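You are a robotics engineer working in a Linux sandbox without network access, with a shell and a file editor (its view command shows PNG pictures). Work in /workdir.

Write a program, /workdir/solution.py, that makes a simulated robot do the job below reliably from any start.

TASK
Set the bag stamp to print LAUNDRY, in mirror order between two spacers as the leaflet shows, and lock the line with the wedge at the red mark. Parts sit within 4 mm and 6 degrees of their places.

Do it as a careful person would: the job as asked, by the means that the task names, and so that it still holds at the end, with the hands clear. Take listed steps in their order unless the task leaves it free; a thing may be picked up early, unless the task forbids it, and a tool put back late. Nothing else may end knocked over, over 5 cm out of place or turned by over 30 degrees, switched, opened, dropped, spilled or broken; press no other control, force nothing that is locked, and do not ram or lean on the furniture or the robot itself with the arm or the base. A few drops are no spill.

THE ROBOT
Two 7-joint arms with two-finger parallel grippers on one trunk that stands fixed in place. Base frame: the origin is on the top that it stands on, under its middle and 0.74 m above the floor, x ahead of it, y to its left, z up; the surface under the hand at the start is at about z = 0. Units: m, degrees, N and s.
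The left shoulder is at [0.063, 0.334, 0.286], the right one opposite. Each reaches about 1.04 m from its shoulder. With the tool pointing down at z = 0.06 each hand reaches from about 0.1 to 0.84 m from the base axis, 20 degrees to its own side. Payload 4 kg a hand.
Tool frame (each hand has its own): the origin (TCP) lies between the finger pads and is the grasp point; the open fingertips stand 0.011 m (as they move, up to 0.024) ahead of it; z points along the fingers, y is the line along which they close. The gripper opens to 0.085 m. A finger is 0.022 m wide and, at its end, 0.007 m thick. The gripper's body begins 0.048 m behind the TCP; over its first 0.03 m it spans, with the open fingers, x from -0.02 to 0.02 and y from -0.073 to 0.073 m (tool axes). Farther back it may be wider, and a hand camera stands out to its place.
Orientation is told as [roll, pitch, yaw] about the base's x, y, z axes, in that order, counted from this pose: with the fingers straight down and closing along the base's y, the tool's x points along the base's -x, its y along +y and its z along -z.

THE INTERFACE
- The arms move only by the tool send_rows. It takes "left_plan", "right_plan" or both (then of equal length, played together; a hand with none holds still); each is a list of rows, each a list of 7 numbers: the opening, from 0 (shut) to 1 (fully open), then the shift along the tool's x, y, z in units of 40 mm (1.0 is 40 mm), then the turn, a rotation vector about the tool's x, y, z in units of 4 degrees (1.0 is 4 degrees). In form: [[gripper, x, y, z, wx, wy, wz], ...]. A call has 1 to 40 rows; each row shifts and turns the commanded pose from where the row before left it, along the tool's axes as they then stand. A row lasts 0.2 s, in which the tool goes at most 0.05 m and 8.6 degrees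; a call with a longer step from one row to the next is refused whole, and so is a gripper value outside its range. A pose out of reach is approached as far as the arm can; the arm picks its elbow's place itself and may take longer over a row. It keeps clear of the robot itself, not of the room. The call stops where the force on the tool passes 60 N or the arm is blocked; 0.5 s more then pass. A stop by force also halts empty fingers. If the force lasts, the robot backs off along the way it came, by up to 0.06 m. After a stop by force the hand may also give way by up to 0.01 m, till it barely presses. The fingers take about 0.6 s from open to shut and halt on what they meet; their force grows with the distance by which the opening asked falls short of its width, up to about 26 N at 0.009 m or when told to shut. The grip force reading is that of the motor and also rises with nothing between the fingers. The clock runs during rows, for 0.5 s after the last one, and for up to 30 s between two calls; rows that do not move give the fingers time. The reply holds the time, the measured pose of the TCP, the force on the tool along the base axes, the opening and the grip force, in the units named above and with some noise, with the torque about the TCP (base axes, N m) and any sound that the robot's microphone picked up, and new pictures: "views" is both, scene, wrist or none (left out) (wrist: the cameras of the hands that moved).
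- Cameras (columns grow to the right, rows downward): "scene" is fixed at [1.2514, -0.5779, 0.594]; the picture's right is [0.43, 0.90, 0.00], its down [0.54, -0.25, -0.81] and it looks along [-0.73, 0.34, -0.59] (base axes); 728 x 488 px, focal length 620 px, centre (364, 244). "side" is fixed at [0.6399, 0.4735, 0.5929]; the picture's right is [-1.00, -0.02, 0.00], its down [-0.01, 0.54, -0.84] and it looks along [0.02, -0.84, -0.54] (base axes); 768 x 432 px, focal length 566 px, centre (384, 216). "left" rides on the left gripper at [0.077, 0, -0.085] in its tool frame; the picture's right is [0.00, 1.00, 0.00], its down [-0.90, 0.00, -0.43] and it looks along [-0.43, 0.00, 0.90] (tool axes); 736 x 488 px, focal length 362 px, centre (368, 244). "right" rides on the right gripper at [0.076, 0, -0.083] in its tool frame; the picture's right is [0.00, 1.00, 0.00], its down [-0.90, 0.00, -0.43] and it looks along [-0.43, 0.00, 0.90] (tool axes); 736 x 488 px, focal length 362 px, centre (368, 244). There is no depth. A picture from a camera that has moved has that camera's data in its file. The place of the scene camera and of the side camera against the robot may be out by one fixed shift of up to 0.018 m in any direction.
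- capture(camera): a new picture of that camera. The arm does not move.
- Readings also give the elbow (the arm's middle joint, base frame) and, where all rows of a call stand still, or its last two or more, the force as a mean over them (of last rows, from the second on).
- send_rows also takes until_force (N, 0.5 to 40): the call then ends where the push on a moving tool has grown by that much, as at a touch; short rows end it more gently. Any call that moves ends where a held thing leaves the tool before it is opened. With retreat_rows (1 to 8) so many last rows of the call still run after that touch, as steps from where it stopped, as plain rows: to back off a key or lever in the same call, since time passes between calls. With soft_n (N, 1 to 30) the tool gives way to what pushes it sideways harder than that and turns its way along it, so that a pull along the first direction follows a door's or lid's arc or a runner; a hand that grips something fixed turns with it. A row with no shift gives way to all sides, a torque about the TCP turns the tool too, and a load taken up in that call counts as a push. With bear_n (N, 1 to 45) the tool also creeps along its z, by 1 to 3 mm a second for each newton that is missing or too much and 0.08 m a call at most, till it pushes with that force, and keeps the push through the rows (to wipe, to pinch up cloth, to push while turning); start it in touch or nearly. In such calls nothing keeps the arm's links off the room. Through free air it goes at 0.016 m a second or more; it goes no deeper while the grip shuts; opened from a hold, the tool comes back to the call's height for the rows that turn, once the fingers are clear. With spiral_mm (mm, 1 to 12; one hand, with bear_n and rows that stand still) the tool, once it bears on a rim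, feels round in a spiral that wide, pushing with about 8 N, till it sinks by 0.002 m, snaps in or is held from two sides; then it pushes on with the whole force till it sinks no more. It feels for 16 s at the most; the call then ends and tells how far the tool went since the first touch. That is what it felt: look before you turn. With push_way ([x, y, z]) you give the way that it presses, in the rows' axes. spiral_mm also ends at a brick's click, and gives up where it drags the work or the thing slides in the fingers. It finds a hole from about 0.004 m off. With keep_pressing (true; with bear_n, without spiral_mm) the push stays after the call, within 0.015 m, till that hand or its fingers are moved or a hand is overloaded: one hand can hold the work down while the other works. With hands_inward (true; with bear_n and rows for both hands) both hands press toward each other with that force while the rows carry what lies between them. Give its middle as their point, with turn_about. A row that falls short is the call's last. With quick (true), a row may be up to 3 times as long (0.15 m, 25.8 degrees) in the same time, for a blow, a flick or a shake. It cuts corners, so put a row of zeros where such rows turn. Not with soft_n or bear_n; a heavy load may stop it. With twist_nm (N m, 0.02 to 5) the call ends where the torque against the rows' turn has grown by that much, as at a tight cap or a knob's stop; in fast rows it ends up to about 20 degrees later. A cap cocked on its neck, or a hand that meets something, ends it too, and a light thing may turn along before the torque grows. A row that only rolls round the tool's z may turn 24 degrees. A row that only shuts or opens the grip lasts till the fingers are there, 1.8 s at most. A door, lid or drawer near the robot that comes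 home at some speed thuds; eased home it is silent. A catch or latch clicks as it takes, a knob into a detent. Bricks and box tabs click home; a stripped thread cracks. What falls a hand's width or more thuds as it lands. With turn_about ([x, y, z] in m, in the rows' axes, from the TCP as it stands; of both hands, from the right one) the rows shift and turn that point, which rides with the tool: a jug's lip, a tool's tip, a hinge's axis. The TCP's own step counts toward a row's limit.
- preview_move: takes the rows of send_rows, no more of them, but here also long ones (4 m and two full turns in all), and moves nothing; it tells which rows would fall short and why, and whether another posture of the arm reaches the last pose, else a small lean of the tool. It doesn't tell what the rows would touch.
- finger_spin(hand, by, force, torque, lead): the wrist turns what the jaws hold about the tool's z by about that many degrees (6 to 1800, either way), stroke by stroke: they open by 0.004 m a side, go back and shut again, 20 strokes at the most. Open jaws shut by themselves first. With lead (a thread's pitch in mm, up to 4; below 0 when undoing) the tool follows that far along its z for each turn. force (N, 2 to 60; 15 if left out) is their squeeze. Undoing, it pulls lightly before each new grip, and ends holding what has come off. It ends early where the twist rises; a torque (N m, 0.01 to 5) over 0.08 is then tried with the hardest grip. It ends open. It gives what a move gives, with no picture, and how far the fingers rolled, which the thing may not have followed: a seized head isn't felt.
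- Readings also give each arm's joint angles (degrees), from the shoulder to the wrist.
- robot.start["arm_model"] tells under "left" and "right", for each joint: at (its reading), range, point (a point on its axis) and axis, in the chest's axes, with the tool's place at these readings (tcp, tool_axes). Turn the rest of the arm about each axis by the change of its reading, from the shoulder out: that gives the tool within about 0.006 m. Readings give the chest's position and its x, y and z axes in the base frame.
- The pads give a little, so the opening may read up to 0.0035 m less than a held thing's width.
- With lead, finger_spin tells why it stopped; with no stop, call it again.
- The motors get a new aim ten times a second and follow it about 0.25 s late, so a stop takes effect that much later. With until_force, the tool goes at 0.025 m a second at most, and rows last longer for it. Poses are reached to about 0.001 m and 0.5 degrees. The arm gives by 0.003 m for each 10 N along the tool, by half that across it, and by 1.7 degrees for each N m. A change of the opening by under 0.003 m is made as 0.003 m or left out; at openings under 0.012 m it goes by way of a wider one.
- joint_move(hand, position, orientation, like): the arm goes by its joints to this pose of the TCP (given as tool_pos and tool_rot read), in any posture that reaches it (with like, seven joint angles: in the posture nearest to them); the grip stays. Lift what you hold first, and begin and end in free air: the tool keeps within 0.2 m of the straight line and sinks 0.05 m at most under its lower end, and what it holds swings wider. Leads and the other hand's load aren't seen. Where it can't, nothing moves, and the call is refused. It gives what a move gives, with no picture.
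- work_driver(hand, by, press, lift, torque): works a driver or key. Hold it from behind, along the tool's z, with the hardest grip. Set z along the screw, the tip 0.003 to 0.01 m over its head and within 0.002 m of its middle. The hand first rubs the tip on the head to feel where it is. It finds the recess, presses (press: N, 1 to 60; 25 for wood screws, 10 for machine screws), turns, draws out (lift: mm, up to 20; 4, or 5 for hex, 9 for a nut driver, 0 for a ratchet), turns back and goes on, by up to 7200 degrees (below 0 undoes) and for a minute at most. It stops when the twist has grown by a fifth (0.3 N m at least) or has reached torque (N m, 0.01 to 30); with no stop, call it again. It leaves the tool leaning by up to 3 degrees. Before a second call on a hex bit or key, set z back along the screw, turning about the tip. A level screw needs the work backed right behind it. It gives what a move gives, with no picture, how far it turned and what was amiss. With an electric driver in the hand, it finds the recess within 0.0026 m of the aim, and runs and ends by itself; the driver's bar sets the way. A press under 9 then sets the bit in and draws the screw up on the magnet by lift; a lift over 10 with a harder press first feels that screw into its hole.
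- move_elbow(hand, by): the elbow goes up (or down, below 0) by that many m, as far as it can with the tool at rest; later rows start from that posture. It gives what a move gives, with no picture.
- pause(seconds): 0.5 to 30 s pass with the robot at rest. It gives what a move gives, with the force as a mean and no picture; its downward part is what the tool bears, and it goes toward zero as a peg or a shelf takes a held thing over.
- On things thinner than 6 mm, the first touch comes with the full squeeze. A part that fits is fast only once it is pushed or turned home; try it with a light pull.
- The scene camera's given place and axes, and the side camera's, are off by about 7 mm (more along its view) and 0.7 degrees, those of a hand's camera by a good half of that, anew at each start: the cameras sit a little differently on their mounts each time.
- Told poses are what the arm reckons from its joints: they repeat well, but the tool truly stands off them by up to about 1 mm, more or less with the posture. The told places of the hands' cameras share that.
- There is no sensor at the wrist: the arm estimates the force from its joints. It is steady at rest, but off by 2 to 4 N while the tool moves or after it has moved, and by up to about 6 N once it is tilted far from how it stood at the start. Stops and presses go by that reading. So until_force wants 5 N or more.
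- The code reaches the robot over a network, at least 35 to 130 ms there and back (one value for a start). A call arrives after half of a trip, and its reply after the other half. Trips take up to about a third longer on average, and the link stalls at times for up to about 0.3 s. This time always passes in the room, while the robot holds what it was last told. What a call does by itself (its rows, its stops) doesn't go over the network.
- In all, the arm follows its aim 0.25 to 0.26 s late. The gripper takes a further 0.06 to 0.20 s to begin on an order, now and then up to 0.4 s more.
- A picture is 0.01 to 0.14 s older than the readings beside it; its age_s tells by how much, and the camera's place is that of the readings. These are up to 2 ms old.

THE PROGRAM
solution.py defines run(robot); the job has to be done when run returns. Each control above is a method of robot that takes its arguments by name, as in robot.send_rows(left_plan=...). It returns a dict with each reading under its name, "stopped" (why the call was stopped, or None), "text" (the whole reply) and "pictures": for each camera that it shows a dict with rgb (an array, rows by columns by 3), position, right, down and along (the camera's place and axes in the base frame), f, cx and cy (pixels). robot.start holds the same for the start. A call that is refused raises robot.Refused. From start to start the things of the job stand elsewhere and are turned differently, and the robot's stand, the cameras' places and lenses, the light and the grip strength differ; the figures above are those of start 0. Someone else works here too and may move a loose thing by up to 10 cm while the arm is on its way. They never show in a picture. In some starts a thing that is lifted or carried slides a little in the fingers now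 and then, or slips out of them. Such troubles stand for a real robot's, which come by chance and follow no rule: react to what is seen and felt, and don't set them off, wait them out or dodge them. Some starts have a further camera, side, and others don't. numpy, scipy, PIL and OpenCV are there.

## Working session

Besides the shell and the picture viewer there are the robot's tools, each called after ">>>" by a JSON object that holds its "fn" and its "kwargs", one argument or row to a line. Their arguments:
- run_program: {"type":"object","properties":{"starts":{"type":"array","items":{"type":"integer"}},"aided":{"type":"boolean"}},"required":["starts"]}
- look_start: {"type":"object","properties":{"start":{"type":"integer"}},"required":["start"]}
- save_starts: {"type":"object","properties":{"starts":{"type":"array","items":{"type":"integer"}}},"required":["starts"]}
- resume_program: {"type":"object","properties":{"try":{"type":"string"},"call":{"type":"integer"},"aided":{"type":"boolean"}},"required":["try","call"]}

Start 0 reads:
t: 0.0
left_tool_pos: [0.3759, -0.0164, 0.2418]
left_tool_rot: [0.0, 0.0, 0.0]
left_contact_force: [0.0, 0.0, 0.0]
left_ft_torque: [0.0, 0.0, 0.0]
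left_grip_width: 0.0853
left_gripper_force: 0.1
left_joint angles: [39.4, 25.5, -12.2, 86.6, 5.6, 68.5, 127.5]
left_elbow: [0.203, 0.22, 0.666]
right_tool_pos: [0.4542, -0.5996, 0.277]
right_tool_rot: [0.0, 0.0, -0.1]
right_contact_force: [0.0, 0.0, 0.0]
right_ft_torque: [0.0, 0.0, 0.0]
right_grip_width: 0.0853
right_gripper_force: 0.1
right_joint angles: [-19.6, 25.0, 23.1, 81.4, -9.9, 75.5, -136.8]
right_elbow: [0.228, -0.3961, 0.6662]
chest position: [-0.0, -0.0002, 0.2858]
chest axes: [[1.0, 0.0, 0.0], [0.0, 1.0, 0.0], [0.0, 0.0, 1.0]]
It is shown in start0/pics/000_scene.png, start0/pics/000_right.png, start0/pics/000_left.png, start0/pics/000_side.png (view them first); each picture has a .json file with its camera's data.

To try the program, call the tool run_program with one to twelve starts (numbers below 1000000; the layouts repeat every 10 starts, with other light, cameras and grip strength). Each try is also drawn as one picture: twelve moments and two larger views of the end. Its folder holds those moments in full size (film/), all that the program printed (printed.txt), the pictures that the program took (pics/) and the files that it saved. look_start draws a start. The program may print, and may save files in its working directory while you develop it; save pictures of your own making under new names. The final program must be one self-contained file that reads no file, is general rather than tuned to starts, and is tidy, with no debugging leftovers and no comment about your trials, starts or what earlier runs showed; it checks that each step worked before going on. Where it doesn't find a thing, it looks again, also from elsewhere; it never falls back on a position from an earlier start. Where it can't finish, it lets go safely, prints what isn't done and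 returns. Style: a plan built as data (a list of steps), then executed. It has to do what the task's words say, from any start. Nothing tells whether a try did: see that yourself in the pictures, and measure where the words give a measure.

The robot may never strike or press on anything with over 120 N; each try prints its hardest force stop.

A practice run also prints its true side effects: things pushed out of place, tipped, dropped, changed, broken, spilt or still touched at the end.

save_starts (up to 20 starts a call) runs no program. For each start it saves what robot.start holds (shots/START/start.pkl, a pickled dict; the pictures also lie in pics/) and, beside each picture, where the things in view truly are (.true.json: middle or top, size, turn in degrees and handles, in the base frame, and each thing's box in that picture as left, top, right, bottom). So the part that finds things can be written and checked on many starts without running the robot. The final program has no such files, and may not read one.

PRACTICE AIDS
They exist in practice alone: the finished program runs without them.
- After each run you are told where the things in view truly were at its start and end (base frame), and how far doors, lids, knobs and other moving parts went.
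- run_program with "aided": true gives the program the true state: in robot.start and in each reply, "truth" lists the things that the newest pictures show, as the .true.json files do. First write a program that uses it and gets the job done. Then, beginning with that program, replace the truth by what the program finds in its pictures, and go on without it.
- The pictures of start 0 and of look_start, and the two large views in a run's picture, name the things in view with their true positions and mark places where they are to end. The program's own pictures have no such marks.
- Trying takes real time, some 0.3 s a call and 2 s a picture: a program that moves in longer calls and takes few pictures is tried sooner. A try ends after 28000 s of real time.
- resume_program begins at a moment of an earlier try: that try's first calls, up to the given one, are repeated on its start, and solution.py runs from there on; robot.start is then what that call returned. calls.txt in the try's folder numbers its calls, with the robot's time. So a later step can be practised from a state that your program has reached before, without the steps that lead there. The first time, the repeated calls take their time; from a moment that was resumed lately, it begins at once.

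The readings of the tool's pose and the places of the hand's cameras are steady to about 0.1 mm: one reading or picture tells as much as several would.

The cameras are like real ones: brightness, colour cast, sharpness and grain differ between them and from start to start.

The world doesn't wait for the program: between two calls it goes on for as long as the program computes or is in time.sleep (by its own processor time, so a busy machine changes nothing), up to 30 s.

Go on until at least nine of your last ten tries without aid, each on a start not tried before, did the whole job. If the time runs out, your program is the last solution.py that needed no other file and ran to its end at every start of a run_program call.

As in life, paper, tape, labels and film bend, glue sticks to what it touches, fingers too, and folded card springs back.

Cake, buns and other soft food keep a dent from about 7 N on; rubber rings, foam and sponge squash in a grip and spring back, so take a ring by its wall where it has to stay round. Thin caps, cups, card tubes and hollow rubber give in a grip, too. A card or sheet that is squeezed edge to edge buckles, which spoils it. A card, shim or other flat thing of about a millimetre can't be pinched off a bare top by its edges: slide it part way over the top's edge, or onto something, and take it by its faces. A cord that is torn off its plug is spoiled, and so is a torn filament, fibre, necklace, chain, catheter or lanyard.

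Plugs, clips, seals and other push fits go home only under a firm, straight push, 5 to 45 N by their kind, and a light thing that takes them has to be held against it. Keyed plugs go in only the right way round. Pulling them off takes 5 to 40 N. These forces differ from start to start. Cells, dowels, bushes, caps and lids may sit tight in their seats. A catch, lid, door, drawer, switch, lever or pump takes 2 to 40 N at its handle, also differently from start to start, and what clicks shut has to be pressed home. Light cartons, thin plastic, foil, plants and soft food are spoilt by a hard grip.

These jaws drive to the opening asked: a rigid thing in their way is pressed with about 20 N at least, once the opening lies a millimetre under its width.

```bash
cd /workdir; ls -laR . | head -50; for f in start0/pics/*.json; do echo $f; cat $f; echo; done; nproc; free -g; python3 -V
```

```text
.:
total 16
drwxr-xr-x  4 agent agent 4096 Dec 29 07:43 .
drwxr-xr-x 22 root  root  4096 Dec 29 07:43 ..
drwxr-xr-x  2 agent agent 4096 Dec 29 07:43 pics
drwxr-xr-x  3 agent agent 4096 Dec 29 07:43 start0

./pics:
total 8
drwxr-xr-x 2 agent agent 4096 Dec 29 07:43 .
drwxr-xr-x 4 agent agent 4096 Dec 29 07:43 ..

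./start0:
total 12
drwxr-xr-x 3 agent agent 4096 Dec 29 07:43 .
drwxr-xr-x 4 agent agent 4096 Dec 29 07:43 ..
drwxr-xr-x 2 agent agent 4096 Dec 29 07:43 pics

./start0/pics:
total 2316
drwxr-xr-x 2 agent agent   4096 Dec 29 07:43 .
drwxr-xr-x 3 agent agent   4096 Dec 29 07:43 ..
-rw-r--r-- 1 agent agent    190 Jan  1  1970 000_left.json
-rw-r--r-- 1 agent agent 612735 Jan  1  1970 000_left.png
-rw-r--r-- 1 agent agent    196 Jan  1  1970 000_right.json
-rw-r--r-- 1 agent agent 574352 Jan  1  1970 000_right.png
-rw-r--r-- 1 agent agent    196 Jan  1  1970 000_scene.json
-rw-r--r-- 1 agent agent 581505 Jan  1  1970 000_scene.png
-rw-r--r-- 1 agent agent    199 Jan  1  1970 000_side.json
-rw-r--r-- 1 agent agent 572523 Jan  1  1970 000_side.png
start0/pics/000_left.json
{"position": [0.299, -0.0153, 0.3264], "right": [0.0, 1.0, 0.0011], "down": [0.9034, -0.0005, 0.4288], "along": [0.4288, 0.001, -0.9034], "f": 361.9, "cx": 368.0, "cy": 244.0, "age_s": 0.03}
start0/pics/000_right.json
{"position": [0.3778, -0.5994, 0.3601], "right": [0.0008, 1.0, 0.0015], "down": [0.9033, -0.0013, 0.4292], "along": [0.4292, 0.0009, -0.9033], "f": 361.9, "cx": 368.0, "cy": 244.0, "age_s": 0.022}
start0/pics/000_scene.json
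{"position": [1.2514, -0.5779, 0.594], "right": [0.4272, 0.9042, 0.0], "down": [0.5352, -0.2528, -0.806], "along": [-0.7288, 0.3443, -0.5919], "f": 619.7, "cx": 364.0, "cy": 244.0, "age_s": 0.114}
start0/pics/000_side.json
{"position": [0.6399, 0.4735, 0.5929], "right": [-0.9997, -0.0247, 0.0], "down": [-0.0133, 0.5379, -0.8429], "along": [0.0208, -0.8426, -0.5381], "f": 566.0, "cx": 384.0, "cy": 216.0, "age_s": 0.117}
2
               total        used        free      shared  buff/cache   available
Mem:               3           0           3           0           0           3
Swap:              0           0           0
Python 3.13.15
```

View /workdir/start0/pics/000_scene.png

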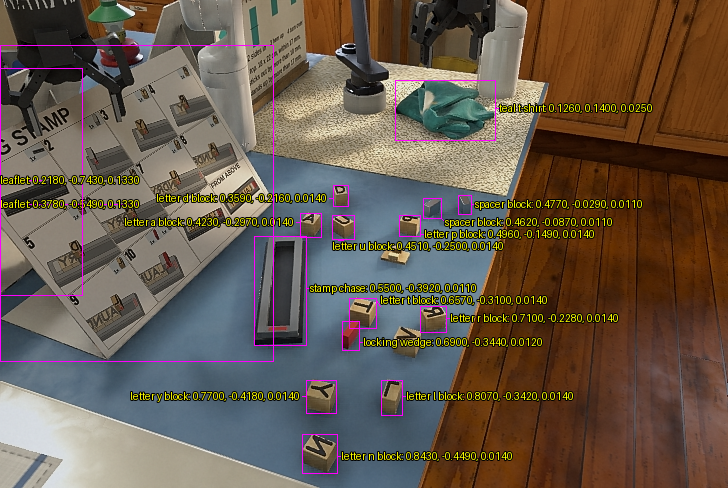

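View /workdir/start0/pics/000_right.png

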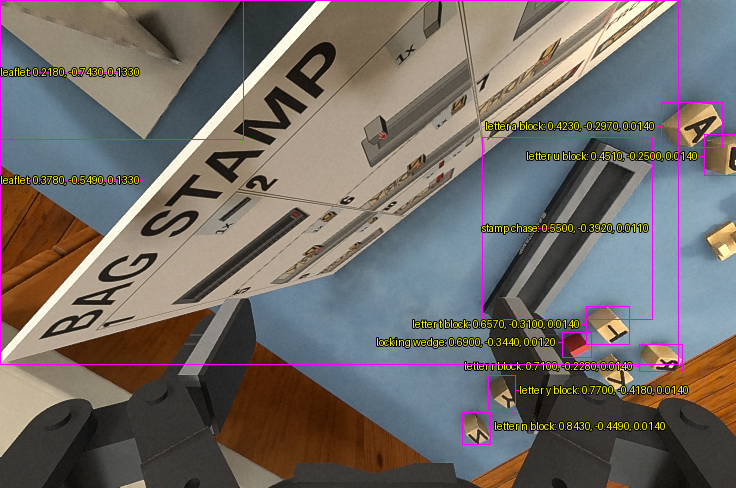

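View /workdir/start0/pics/000_left.png

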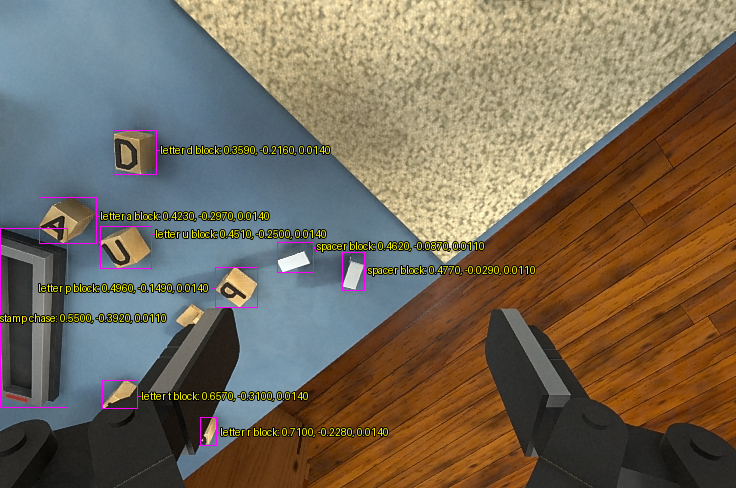

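View /workdir/start0/pics/000_side.png

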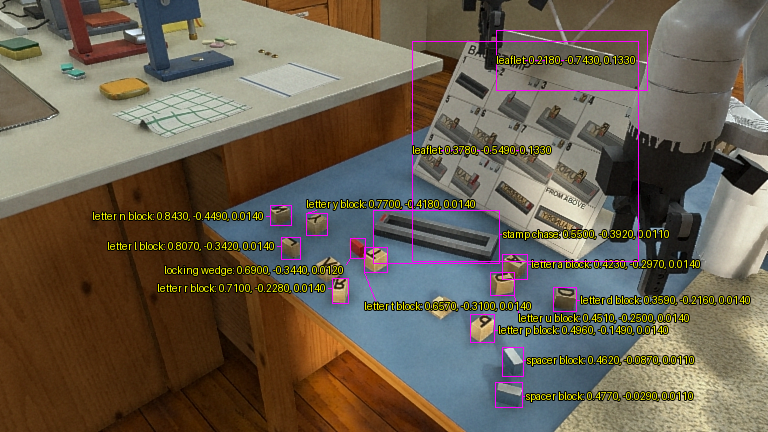

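>>> {"fn": "save_starts", "kwargs": {
  "starts": [0,1,2,3,4,5,6,7,8,9,10,11,12,13,14,15,16,17,18,19]
}}

```text
shots/0: start.pkl, pics/000_scene.true.json, pics/000_right.true.json, pics/000_left.true.json, pics/000_side.true.json
shots/1: start.pkl, pics/000_scene.true.json, pics/000_right.true.json, pics/000_left.true.json, pics/000_side.true.json
shots/2: start.pkl, pics/000_scene.true.json, pics/000_right.true.json, pics/000_left.true.json, pics/000_side.true.json
shots/3: start.pkl, pics/000_scene.true.json, pics/000_right.true.json, pics/000_left.true.json, pics/000_side.true.json
shots/4: start.pkl, pics/000_scene.true.json, pics/000_right.true.json, pics/000_left.true.json, pics/000_side.true.json
shots/5: start.pkl, pics/000_scene.true.json, pics/000_right.true.json, pics/000_left.true.json, pics/000_side.true.json
shots/6: start.pkl, pics/000_scene.true.json, pics/000_right.true.json, pics/000_left.true.json, pics/000_side.true.json
shots/7: start.pkl, pics/000_scene.true.json, pics/000_right.true.json, pics/000_left.true.json, pics/000_side.true.json
shots/8: start.pkl, pics/000_scene.true.json, pics/000_right.true.json, pics/000_left.true.json, pics/000_side.true.json
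shots/9: start.pkl, pics/000_scene.true.json, pics/000_right.true.json, pics/000_left.true.json, pics/000_side.true.json
shots/10: start.pkl, pics/000_scene.true.json, pics/000_right.true.json, pics/000_left.true.json, pics/000_side.true.json
shots/11: start.pkl, pics/000_scene.true.json, pics/000_right.true.json, pics/000_left.true.json, pics/000_side.true.json
shots/12: start.pkl, pics/000_scene.true.json, pics/000_right.true.json, pics/000_left.true.json, pics/000_side.true.json
shots/13: start.pkl, pics/000_scene.true.json, pics/000_right.true.json, pics/000_left.true.json, pics/000_side.true.json
shots/14: start.pkl, pics/000_scene.true.json, pics/000_right.true.json, pics/000_left.true.json, pics/000_side.true.json
shots/15: start.pkl, pics/000_scene.true.json, pics/000_right.true.json, pics/000_left.true.json, pics/000_side.true.json
shots/16: start.pkl, pics/000_scene.true.json, pics/000_right.true.json, pics/000_left.true.json, pics/000_side.true.json
shots/17: start.pkl, pics/000_scene.true.json, pics/000_right.true.json, pics/000_left.true.json, pics/000_side.true.json
shots/18: start.pkl, pics/000_scene.true.json, pics/000_right.true.json, pics/000_left.true.json, pics/000_side.true.json
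shots/19: start.pkl, pics/000_scene.true.json, pics/000_right.true.json, pics/000_left.true.json, pics/000_side.true.json
```

```bash
cd /workdir; ls -R shots/0 shots/1; cat shots/0/pics/000_scene.true.json; echo; python3 -c "
import pickle
d=pickle.load(open('shots/0/start.pkl','rb'))
for k,v in d.items():
    if k=='pictures':
        for c,p in v.items(): print(c,{a:(b.shape if hasattr(b,'shape') and b.ndim==3 else b) for a,b in p.items()})
    else: print(k,':',v)
"; pip list 2>/dev/null
```

```text
shots/0:
pics
start.pkl

shots/0/pics:
000_left.json
000_left.png
000_left.true.json
000_right.json
000_right.png
000_right.true.json
000_scene.json
000_scene.png
000_scene.true.json
000_side.json
000_side.png
000_side.true.json

shots/1:
pics
start.pkl

shots/1/pics:
000_left.json
000_left.png
000_left.true.json
000_right.json
000_right.png
000_right.true.json
000_scene.json
000_scene.png
000_scene.true.json
000_side.json
000_side.png
000_side.true.json
{"time_s": 0.0, "things": [{"name": "stamp chase", "centre": [0.55, -0.392, 0.011], "size": [0.222, 0.064, 0.021], "yaw": -22.0, "tilt": 0, "foot_top_z": [0.0, 0.021], "box": [254, 236, 306, 345]}, {"name": "spacer block", "centre": [0.477, -0.029, 0.011], "size": [0.014, 0.03, 0.022], "yaw": 73.0, "tilt": 0, "foot_top_z": [0.0, 0.022], "box": [458, 195, 471, 214]}, {"name": "letter y block", "centre": [0.77, -0.418, 0.014], "size": [0.025, 0.03, 0.027], "yaw": -40.0, "tilt": 0, "foot_top_z": [0.0, 0.027], "box": [306, 380, 336, 413]}, {"name": "letter r block", "centre": [0.71, -0.228, 0.014], "size": [0.02, 0.03, 0.027], "yaw": -7.0, "tilt": 0, "foot_top_z": [0.0, 0.027], "box": [420, 306, 446, 332]}, {"name": "letter d block", "centre": [0.359, -0.216, 0.014], "size": [0.021, 0.03, 0.027], "yaw": -103.0, "tilt": 0, "foot_top_z":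 [0.0, 0.027], "box": [333, 185, 348, 206]}, {"name": "letter n block", "centre": [0.843, -0.449, 0.014], "size": [0.023, 0.03, 0.027], "yaw": 130.0, "tilt": 0, "foot_top_z": [0.0, 0.027], "box": [302, 434, 337, 473]}, {"name": "letter u block", "centre": [0.451, -0.25, 0.014], "size": [0.022, 0.03, 0.027], "yaw": 107.0, "tilt": 0, "foot_top_z": [0.0, 0.027], "box": [332, 215, 354, 239]}, {"name": "letter a block", "centre": [0.423, -0.297, 0.014], "size": [0.024, 0.03, 0.027], "yaw": 45.0, "tilt": 0, "foot_top_z": [0.0, 0.027], "box": [300, 213, 321, 237]}, {"name": "letter l block", "centre": [0.807, -0.342, 0.014], "size": [0.018, 0.03, 0.027], "yaw": -131.0, "tilt": 0, "foot_top_z": [0.0, 0.027], "box": [381, 380, 402, 415]}, {"name": "spacer block", "centre": [0.462, -0.087, 0.011], "size": [0.014, 0.03, 0.022], "yaw": 20.0, "tilt": 0, "foot_top_z": [0.0, 0.022], "box": [423, 198, 441, 218]}, {"name": "locking wedge", "centre": [0.69, -0.344, 0.012], "size": [0.01, 0.03, 0.024], "yaw": -141.0, "tilt": 0, "foot_top_z": [0.0, 0.024], "box": [342, 321, 359, 350]}, {"name": "leaflet", "centre": [0.378, -0.549, 0.133], "size": [0.42, 0.193, 0.265], "yaw": 131.0, "tilt": 0, "foot_top_z": [0.0, 0.265], "box": [0, 45, 273, 361]}, {"name": "letter p block", "centre": [0.496, -0.149, 0.014], "size": [0.019, 0.03, 0.027], "yaw": 135.0, "tilt": 0, "foot_top_z": [0.0, 0.027], "box": [399, 215, 420, 236]}, {"name": "leaflet", "centre": [0.218, -0.743, 0.133], "size": [0.42, 0.193, 0.265], "yaw": -45.0, "tilt": 0, "foot_top_z": [0.0, 0.265], "box": [0, 68, 82, 295]}, {"name": "teal t-shirt", "centre": [0.126, 0.14, 0.025], "corners": [[0.191, 0.231, 0.018], [0.056, 0.205, 0.02], [0.073, 0.043, 0.013], [0.247, 0.097, 0.008]], "top_z": 0.068, "own_corners": [[0.145, 0.192, 0.006], [0.127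, 0.133, 0.005], [0.059, 0.161, 0.004], [0.238, 0.09, 0.005]], "lies_open": 0.22, "neck": [0.119, 0.083, 0.005], "box": [395, 80, 495, 140]}, {"name": "letter t block", "centre": [0.657, -0.31, 0.014], "size": [0.027, 0.03, 0.027], "yaw": -45.0, "tilt": 0, "foot_top_z": [0.0, 0.027], "box": [349, 298, 376, 328]}]}
stopped : None
text : t: 0.0
left_tool_pos: [0.3759, -0.0164, 0.2418]
left_tool_rot: [0.0, 0.0, 0.0]
left_contact_force: [0.0, 0.0, 0.0]
left_ft_torque: [0.0, 0.0, 0.0]
left_grip_width: 0.0853
left_gripper_force: 0.1
left_joint angles: [39.4, 25.5, -12.2, 86.6, 5.6, 68.5, 127.5]
left_elbow: [0.203, 0.22, 0.666]
right_tool_pos: [0.4542, -0.5996, 0.277]
right_tool_rot: [0.0, 0.0, -0.1]
right_contact_force: [0.0, 0.0, 0.0]
right_ft_torque: [0.0, 0.0, 0.0]
right_grip_width: 0.0853
right_gripper_force: 0.1
right_joint angles: [-19.6, 25.0, 23.1, 81.4, -9.9, 75.5, -136.8]
right_elbow: [0.228, -0.3961, 0.6662]
chest position: [-0.0, -0.0002, 0.2858]
chest axes: [[1.0, 0.0, 0.0], [0.0, 1.0, 0.0], [0.0, 0.0, 1.0]]
t : 0.0
left_tool_pos : [0.3759, -0.0164, 0.2418]
left_tool_rot : [0.0, 0.0, 0.0]
left_contact_force : [0.0, 0.0, 0.0]
left_ft_torque : [0.0, 0.0, 0.0]
left_grip_width : 0.0853
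left_gripper_force : 0.1
left_joint angles : [39.4, 25.5, -12.2, 86.6, 5.6, 68.5, 127.5]
left_elbow : [0.203, 0.22, 0.666]
right_tool_pos : [0.4542, -0.5996, 0.277]
right_tool_rot : [0.0, 0.0, -0.1]
right_contact_force : [0.0, 0.0, 0.0]
right_ft_torque : [0.0, 0.0, 0.0]
right_grip_width : 0.0853
right_gripper_force : 0.1
right_joint angles : [-19.6, 25.0, 23.1, 81.4, -9.9, 75.5, -136.8]
right_elbow : [0.228, -0.3961, 0.6662]
chest position : [-0.0, -0.0002, 0.2858]
chest axes : [[1.0, 0.0, 0.0], [0.0, 1.0, 0.0], [0.0, 0.0, 1.0]]
scene {'position': array([ 1.2514, -0.5779,  0.594 ]), 'right': array([0.4272, 0.9042, 0.    ]), 'down': array([ 0.5352, -0.2528, -0.806 ]), 'along': array([-0.7288,  0.3443, -0.5919]), 'f': 619.7, 'cx': 364.0, 'cy': 244.0, 'age_s': 0.114, 'rgb': (488, 728, 3)}
right {'position': array([ 0.3778, -0.5994,  0.3601]), 'right': array([8.0e-04, 1.0e+00, 1.5e-03]), 'down': array([ 0.9033, -0.0013,  0.4292]), 'along': array([ 4.292e-01,  9.000e-04, -9.033e-01]), 'f': 361.9, 'cx': 368.0, 'cy': 244.0, 'age_s': 0.022, 'rgb': (488, 736, 3)}
left {'position': array([ 0.299 , -0.0153,  0.3264]), 'right': array([0.    , 1.    , 0.0011]), 'down': array([ 9.034e-01, -5.000e-04,  4.288e-01]), 'along': array([ 0.4288,  0.001 , -0.9034]), 'f': 361.9, 'cx': 368.0, 'cy': 244.0, 'age_s': 0.03, 'rgb': (488, 736, 3)}
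side {'position': array([0.6399, 0.4735, 0.5929]), 'right': array([-0.9997, -0.0247,  0.    ]), 'down': array([-0.0133,  0.5379, -0.8429]), 'along': array([ 0.0208, -0.8426, -0.5381]), 'f': 566.0, 'cx': 384.0, 'cy': 216.0, 'age_s': 0.117, 'rgb': (432, 768, 3)}
arm_model : {'left': {'at': [39.39, 25.54, -12.18, 86.56, 5.57, 68.5, 127.55], 'range': [[-175.0, 175.0], [-126.0, 126.0], [-175.0, 175.0], [2.0, 145.0], [-175.0, 175.0], [-117.0, 117.0], [-175.0, 175.0]], 'point': [[0.06, 0.33, -0.1283], [0.0634, 0.3342, 0.0], [0.1376, 0.2815, 0.1899], [0.2028, 0.2199, 0.3803], [0.316, 0.0621, 0.3045], [0.3759, -0.0162, 0.2656], [0.3757, -0.0163, 0.0982]], 'axis': [[0.0, 0.0, -1.0], [0.6345, 0.7729, 0.0], [0.3332, -0.2735, 0.9023], [0.7674, 0.6347, -0.0909], [0.5669, -0.7378, -0.3665], [0.7928, 0.6094, -0.0006], [-0.0004, -0.0004, -1.0]], 'slides': [False, False, False, False, False, False, False], 'tcp': [0.3757, -0.0164, -0.0439], 'tool_axes': [[-1.0, 0.0, 0.0004], [0.0, 1.0, -0.0004], [-0.0004, -0.0004, -1.0]]}, 'right': {'at': [-19.61, 25.02, 23.1, 81.42, -9.86, 75.54, -136.83], 'range': [[-175.0, 175.0], [-126.0, 126.0], [-175.0, 175.0], [2.0, 145.0], [-175.0, 175.0], [-117.0, 117.0], [-175.0, 175.0]], 'point': [[0.06, -0.33, -0.1283], [0.0582, -0.3351, 0.0], [0.1399, -0.3709, 0.1907], [0.2278, -0.396, 0.3802], [0.379, -0.5295, 0.3272], [0.4539, -0.5996, 0.3007], [0.454, -0.5995, 0.1333]], 'axis': [[0.0, 0.0, 1.0], [0.3356, 0.942, 0.0], [-0.3984, 0.1419, -0.9061], [0.6435, 0.7472, -0.1659], [-0.7057, 0.6631, 0.2495], [0.6848, 0.7287, -0.0001], [-0.0001, 0.0002, 1.0]], 'slides': [False, False, False, False, False, False, False], 'tcp': [0.454, -0.5995, -0.0088], 'tool_axes': [[-1.0, 0.0009, -0.0001], [0.0009, 1.0, -0.0002], [0.0001, -0.0002, -1.0]]}}
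```

```bash
cd /workdir; python3 -m pip list 2>/dev/null; python3 -c "
import cv2, scipy, PIL, numpy; print(cv2.__version__, scipy.__version__, PIL.__version__, numpy.__version__)"; which gcc g++ cc; cat > mont.py <<'E'
import sys
from PIL import Image, ImageDraw
def mont(files,out,cols=2,scale=1.0,labels=True):
    ims=[Image.open(f).convert('RGB') for f in files]
    w=max(i.width for i in ims);h=max(i.height for i in ims)
    w=int(w*scale);h=int(h*scale)
    rows=(len(ims)+cols-1)//cols
    M=Image.new('RGB',(w*cols,h*rows))
    for k,i in enumerate(ims):
        i=i.resize((int(i.width*scale),int(i.height*scale)),Image.LANCZOS)
        if labels: ImageDraw.Draw(i).text((3,3),files[k][-40:],fill=(255,255,0))
        M.paste(i,((k%cols)*w,(k//cols)*h))
    M.save(out)
if __name__=='__main__':
    mont(sys.argv[4:],sys.argv[1],int(sys.argv[2]),float(sys.argv[3]))
E
mkdir -p v; python3 mont.py v/a.png 2 1 shots/{0,1,2,3,4,5}/pics/000_scene.png; python3 mont.py v/b.png 2 1 shots/{6,7,8,9,10,11}/pics/000_scene.png
```

```text
4.12.0 1.16.1 12.3.0 2.3.5which: no gcc in (/usr/local/sbin:/usr/local/bin:/usr/sbin:/usr/bin:/sbin:/bin)
which: no g++ in (/usr/local/sbin:/usr/local/bin:/usr/sbin:/usr/bin:/sbin:/bin)
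which: no cc in (/usr/local/sbin:/usr/local/bin:/usr/sbin:/usr/bin:/sbin:/bin)
```

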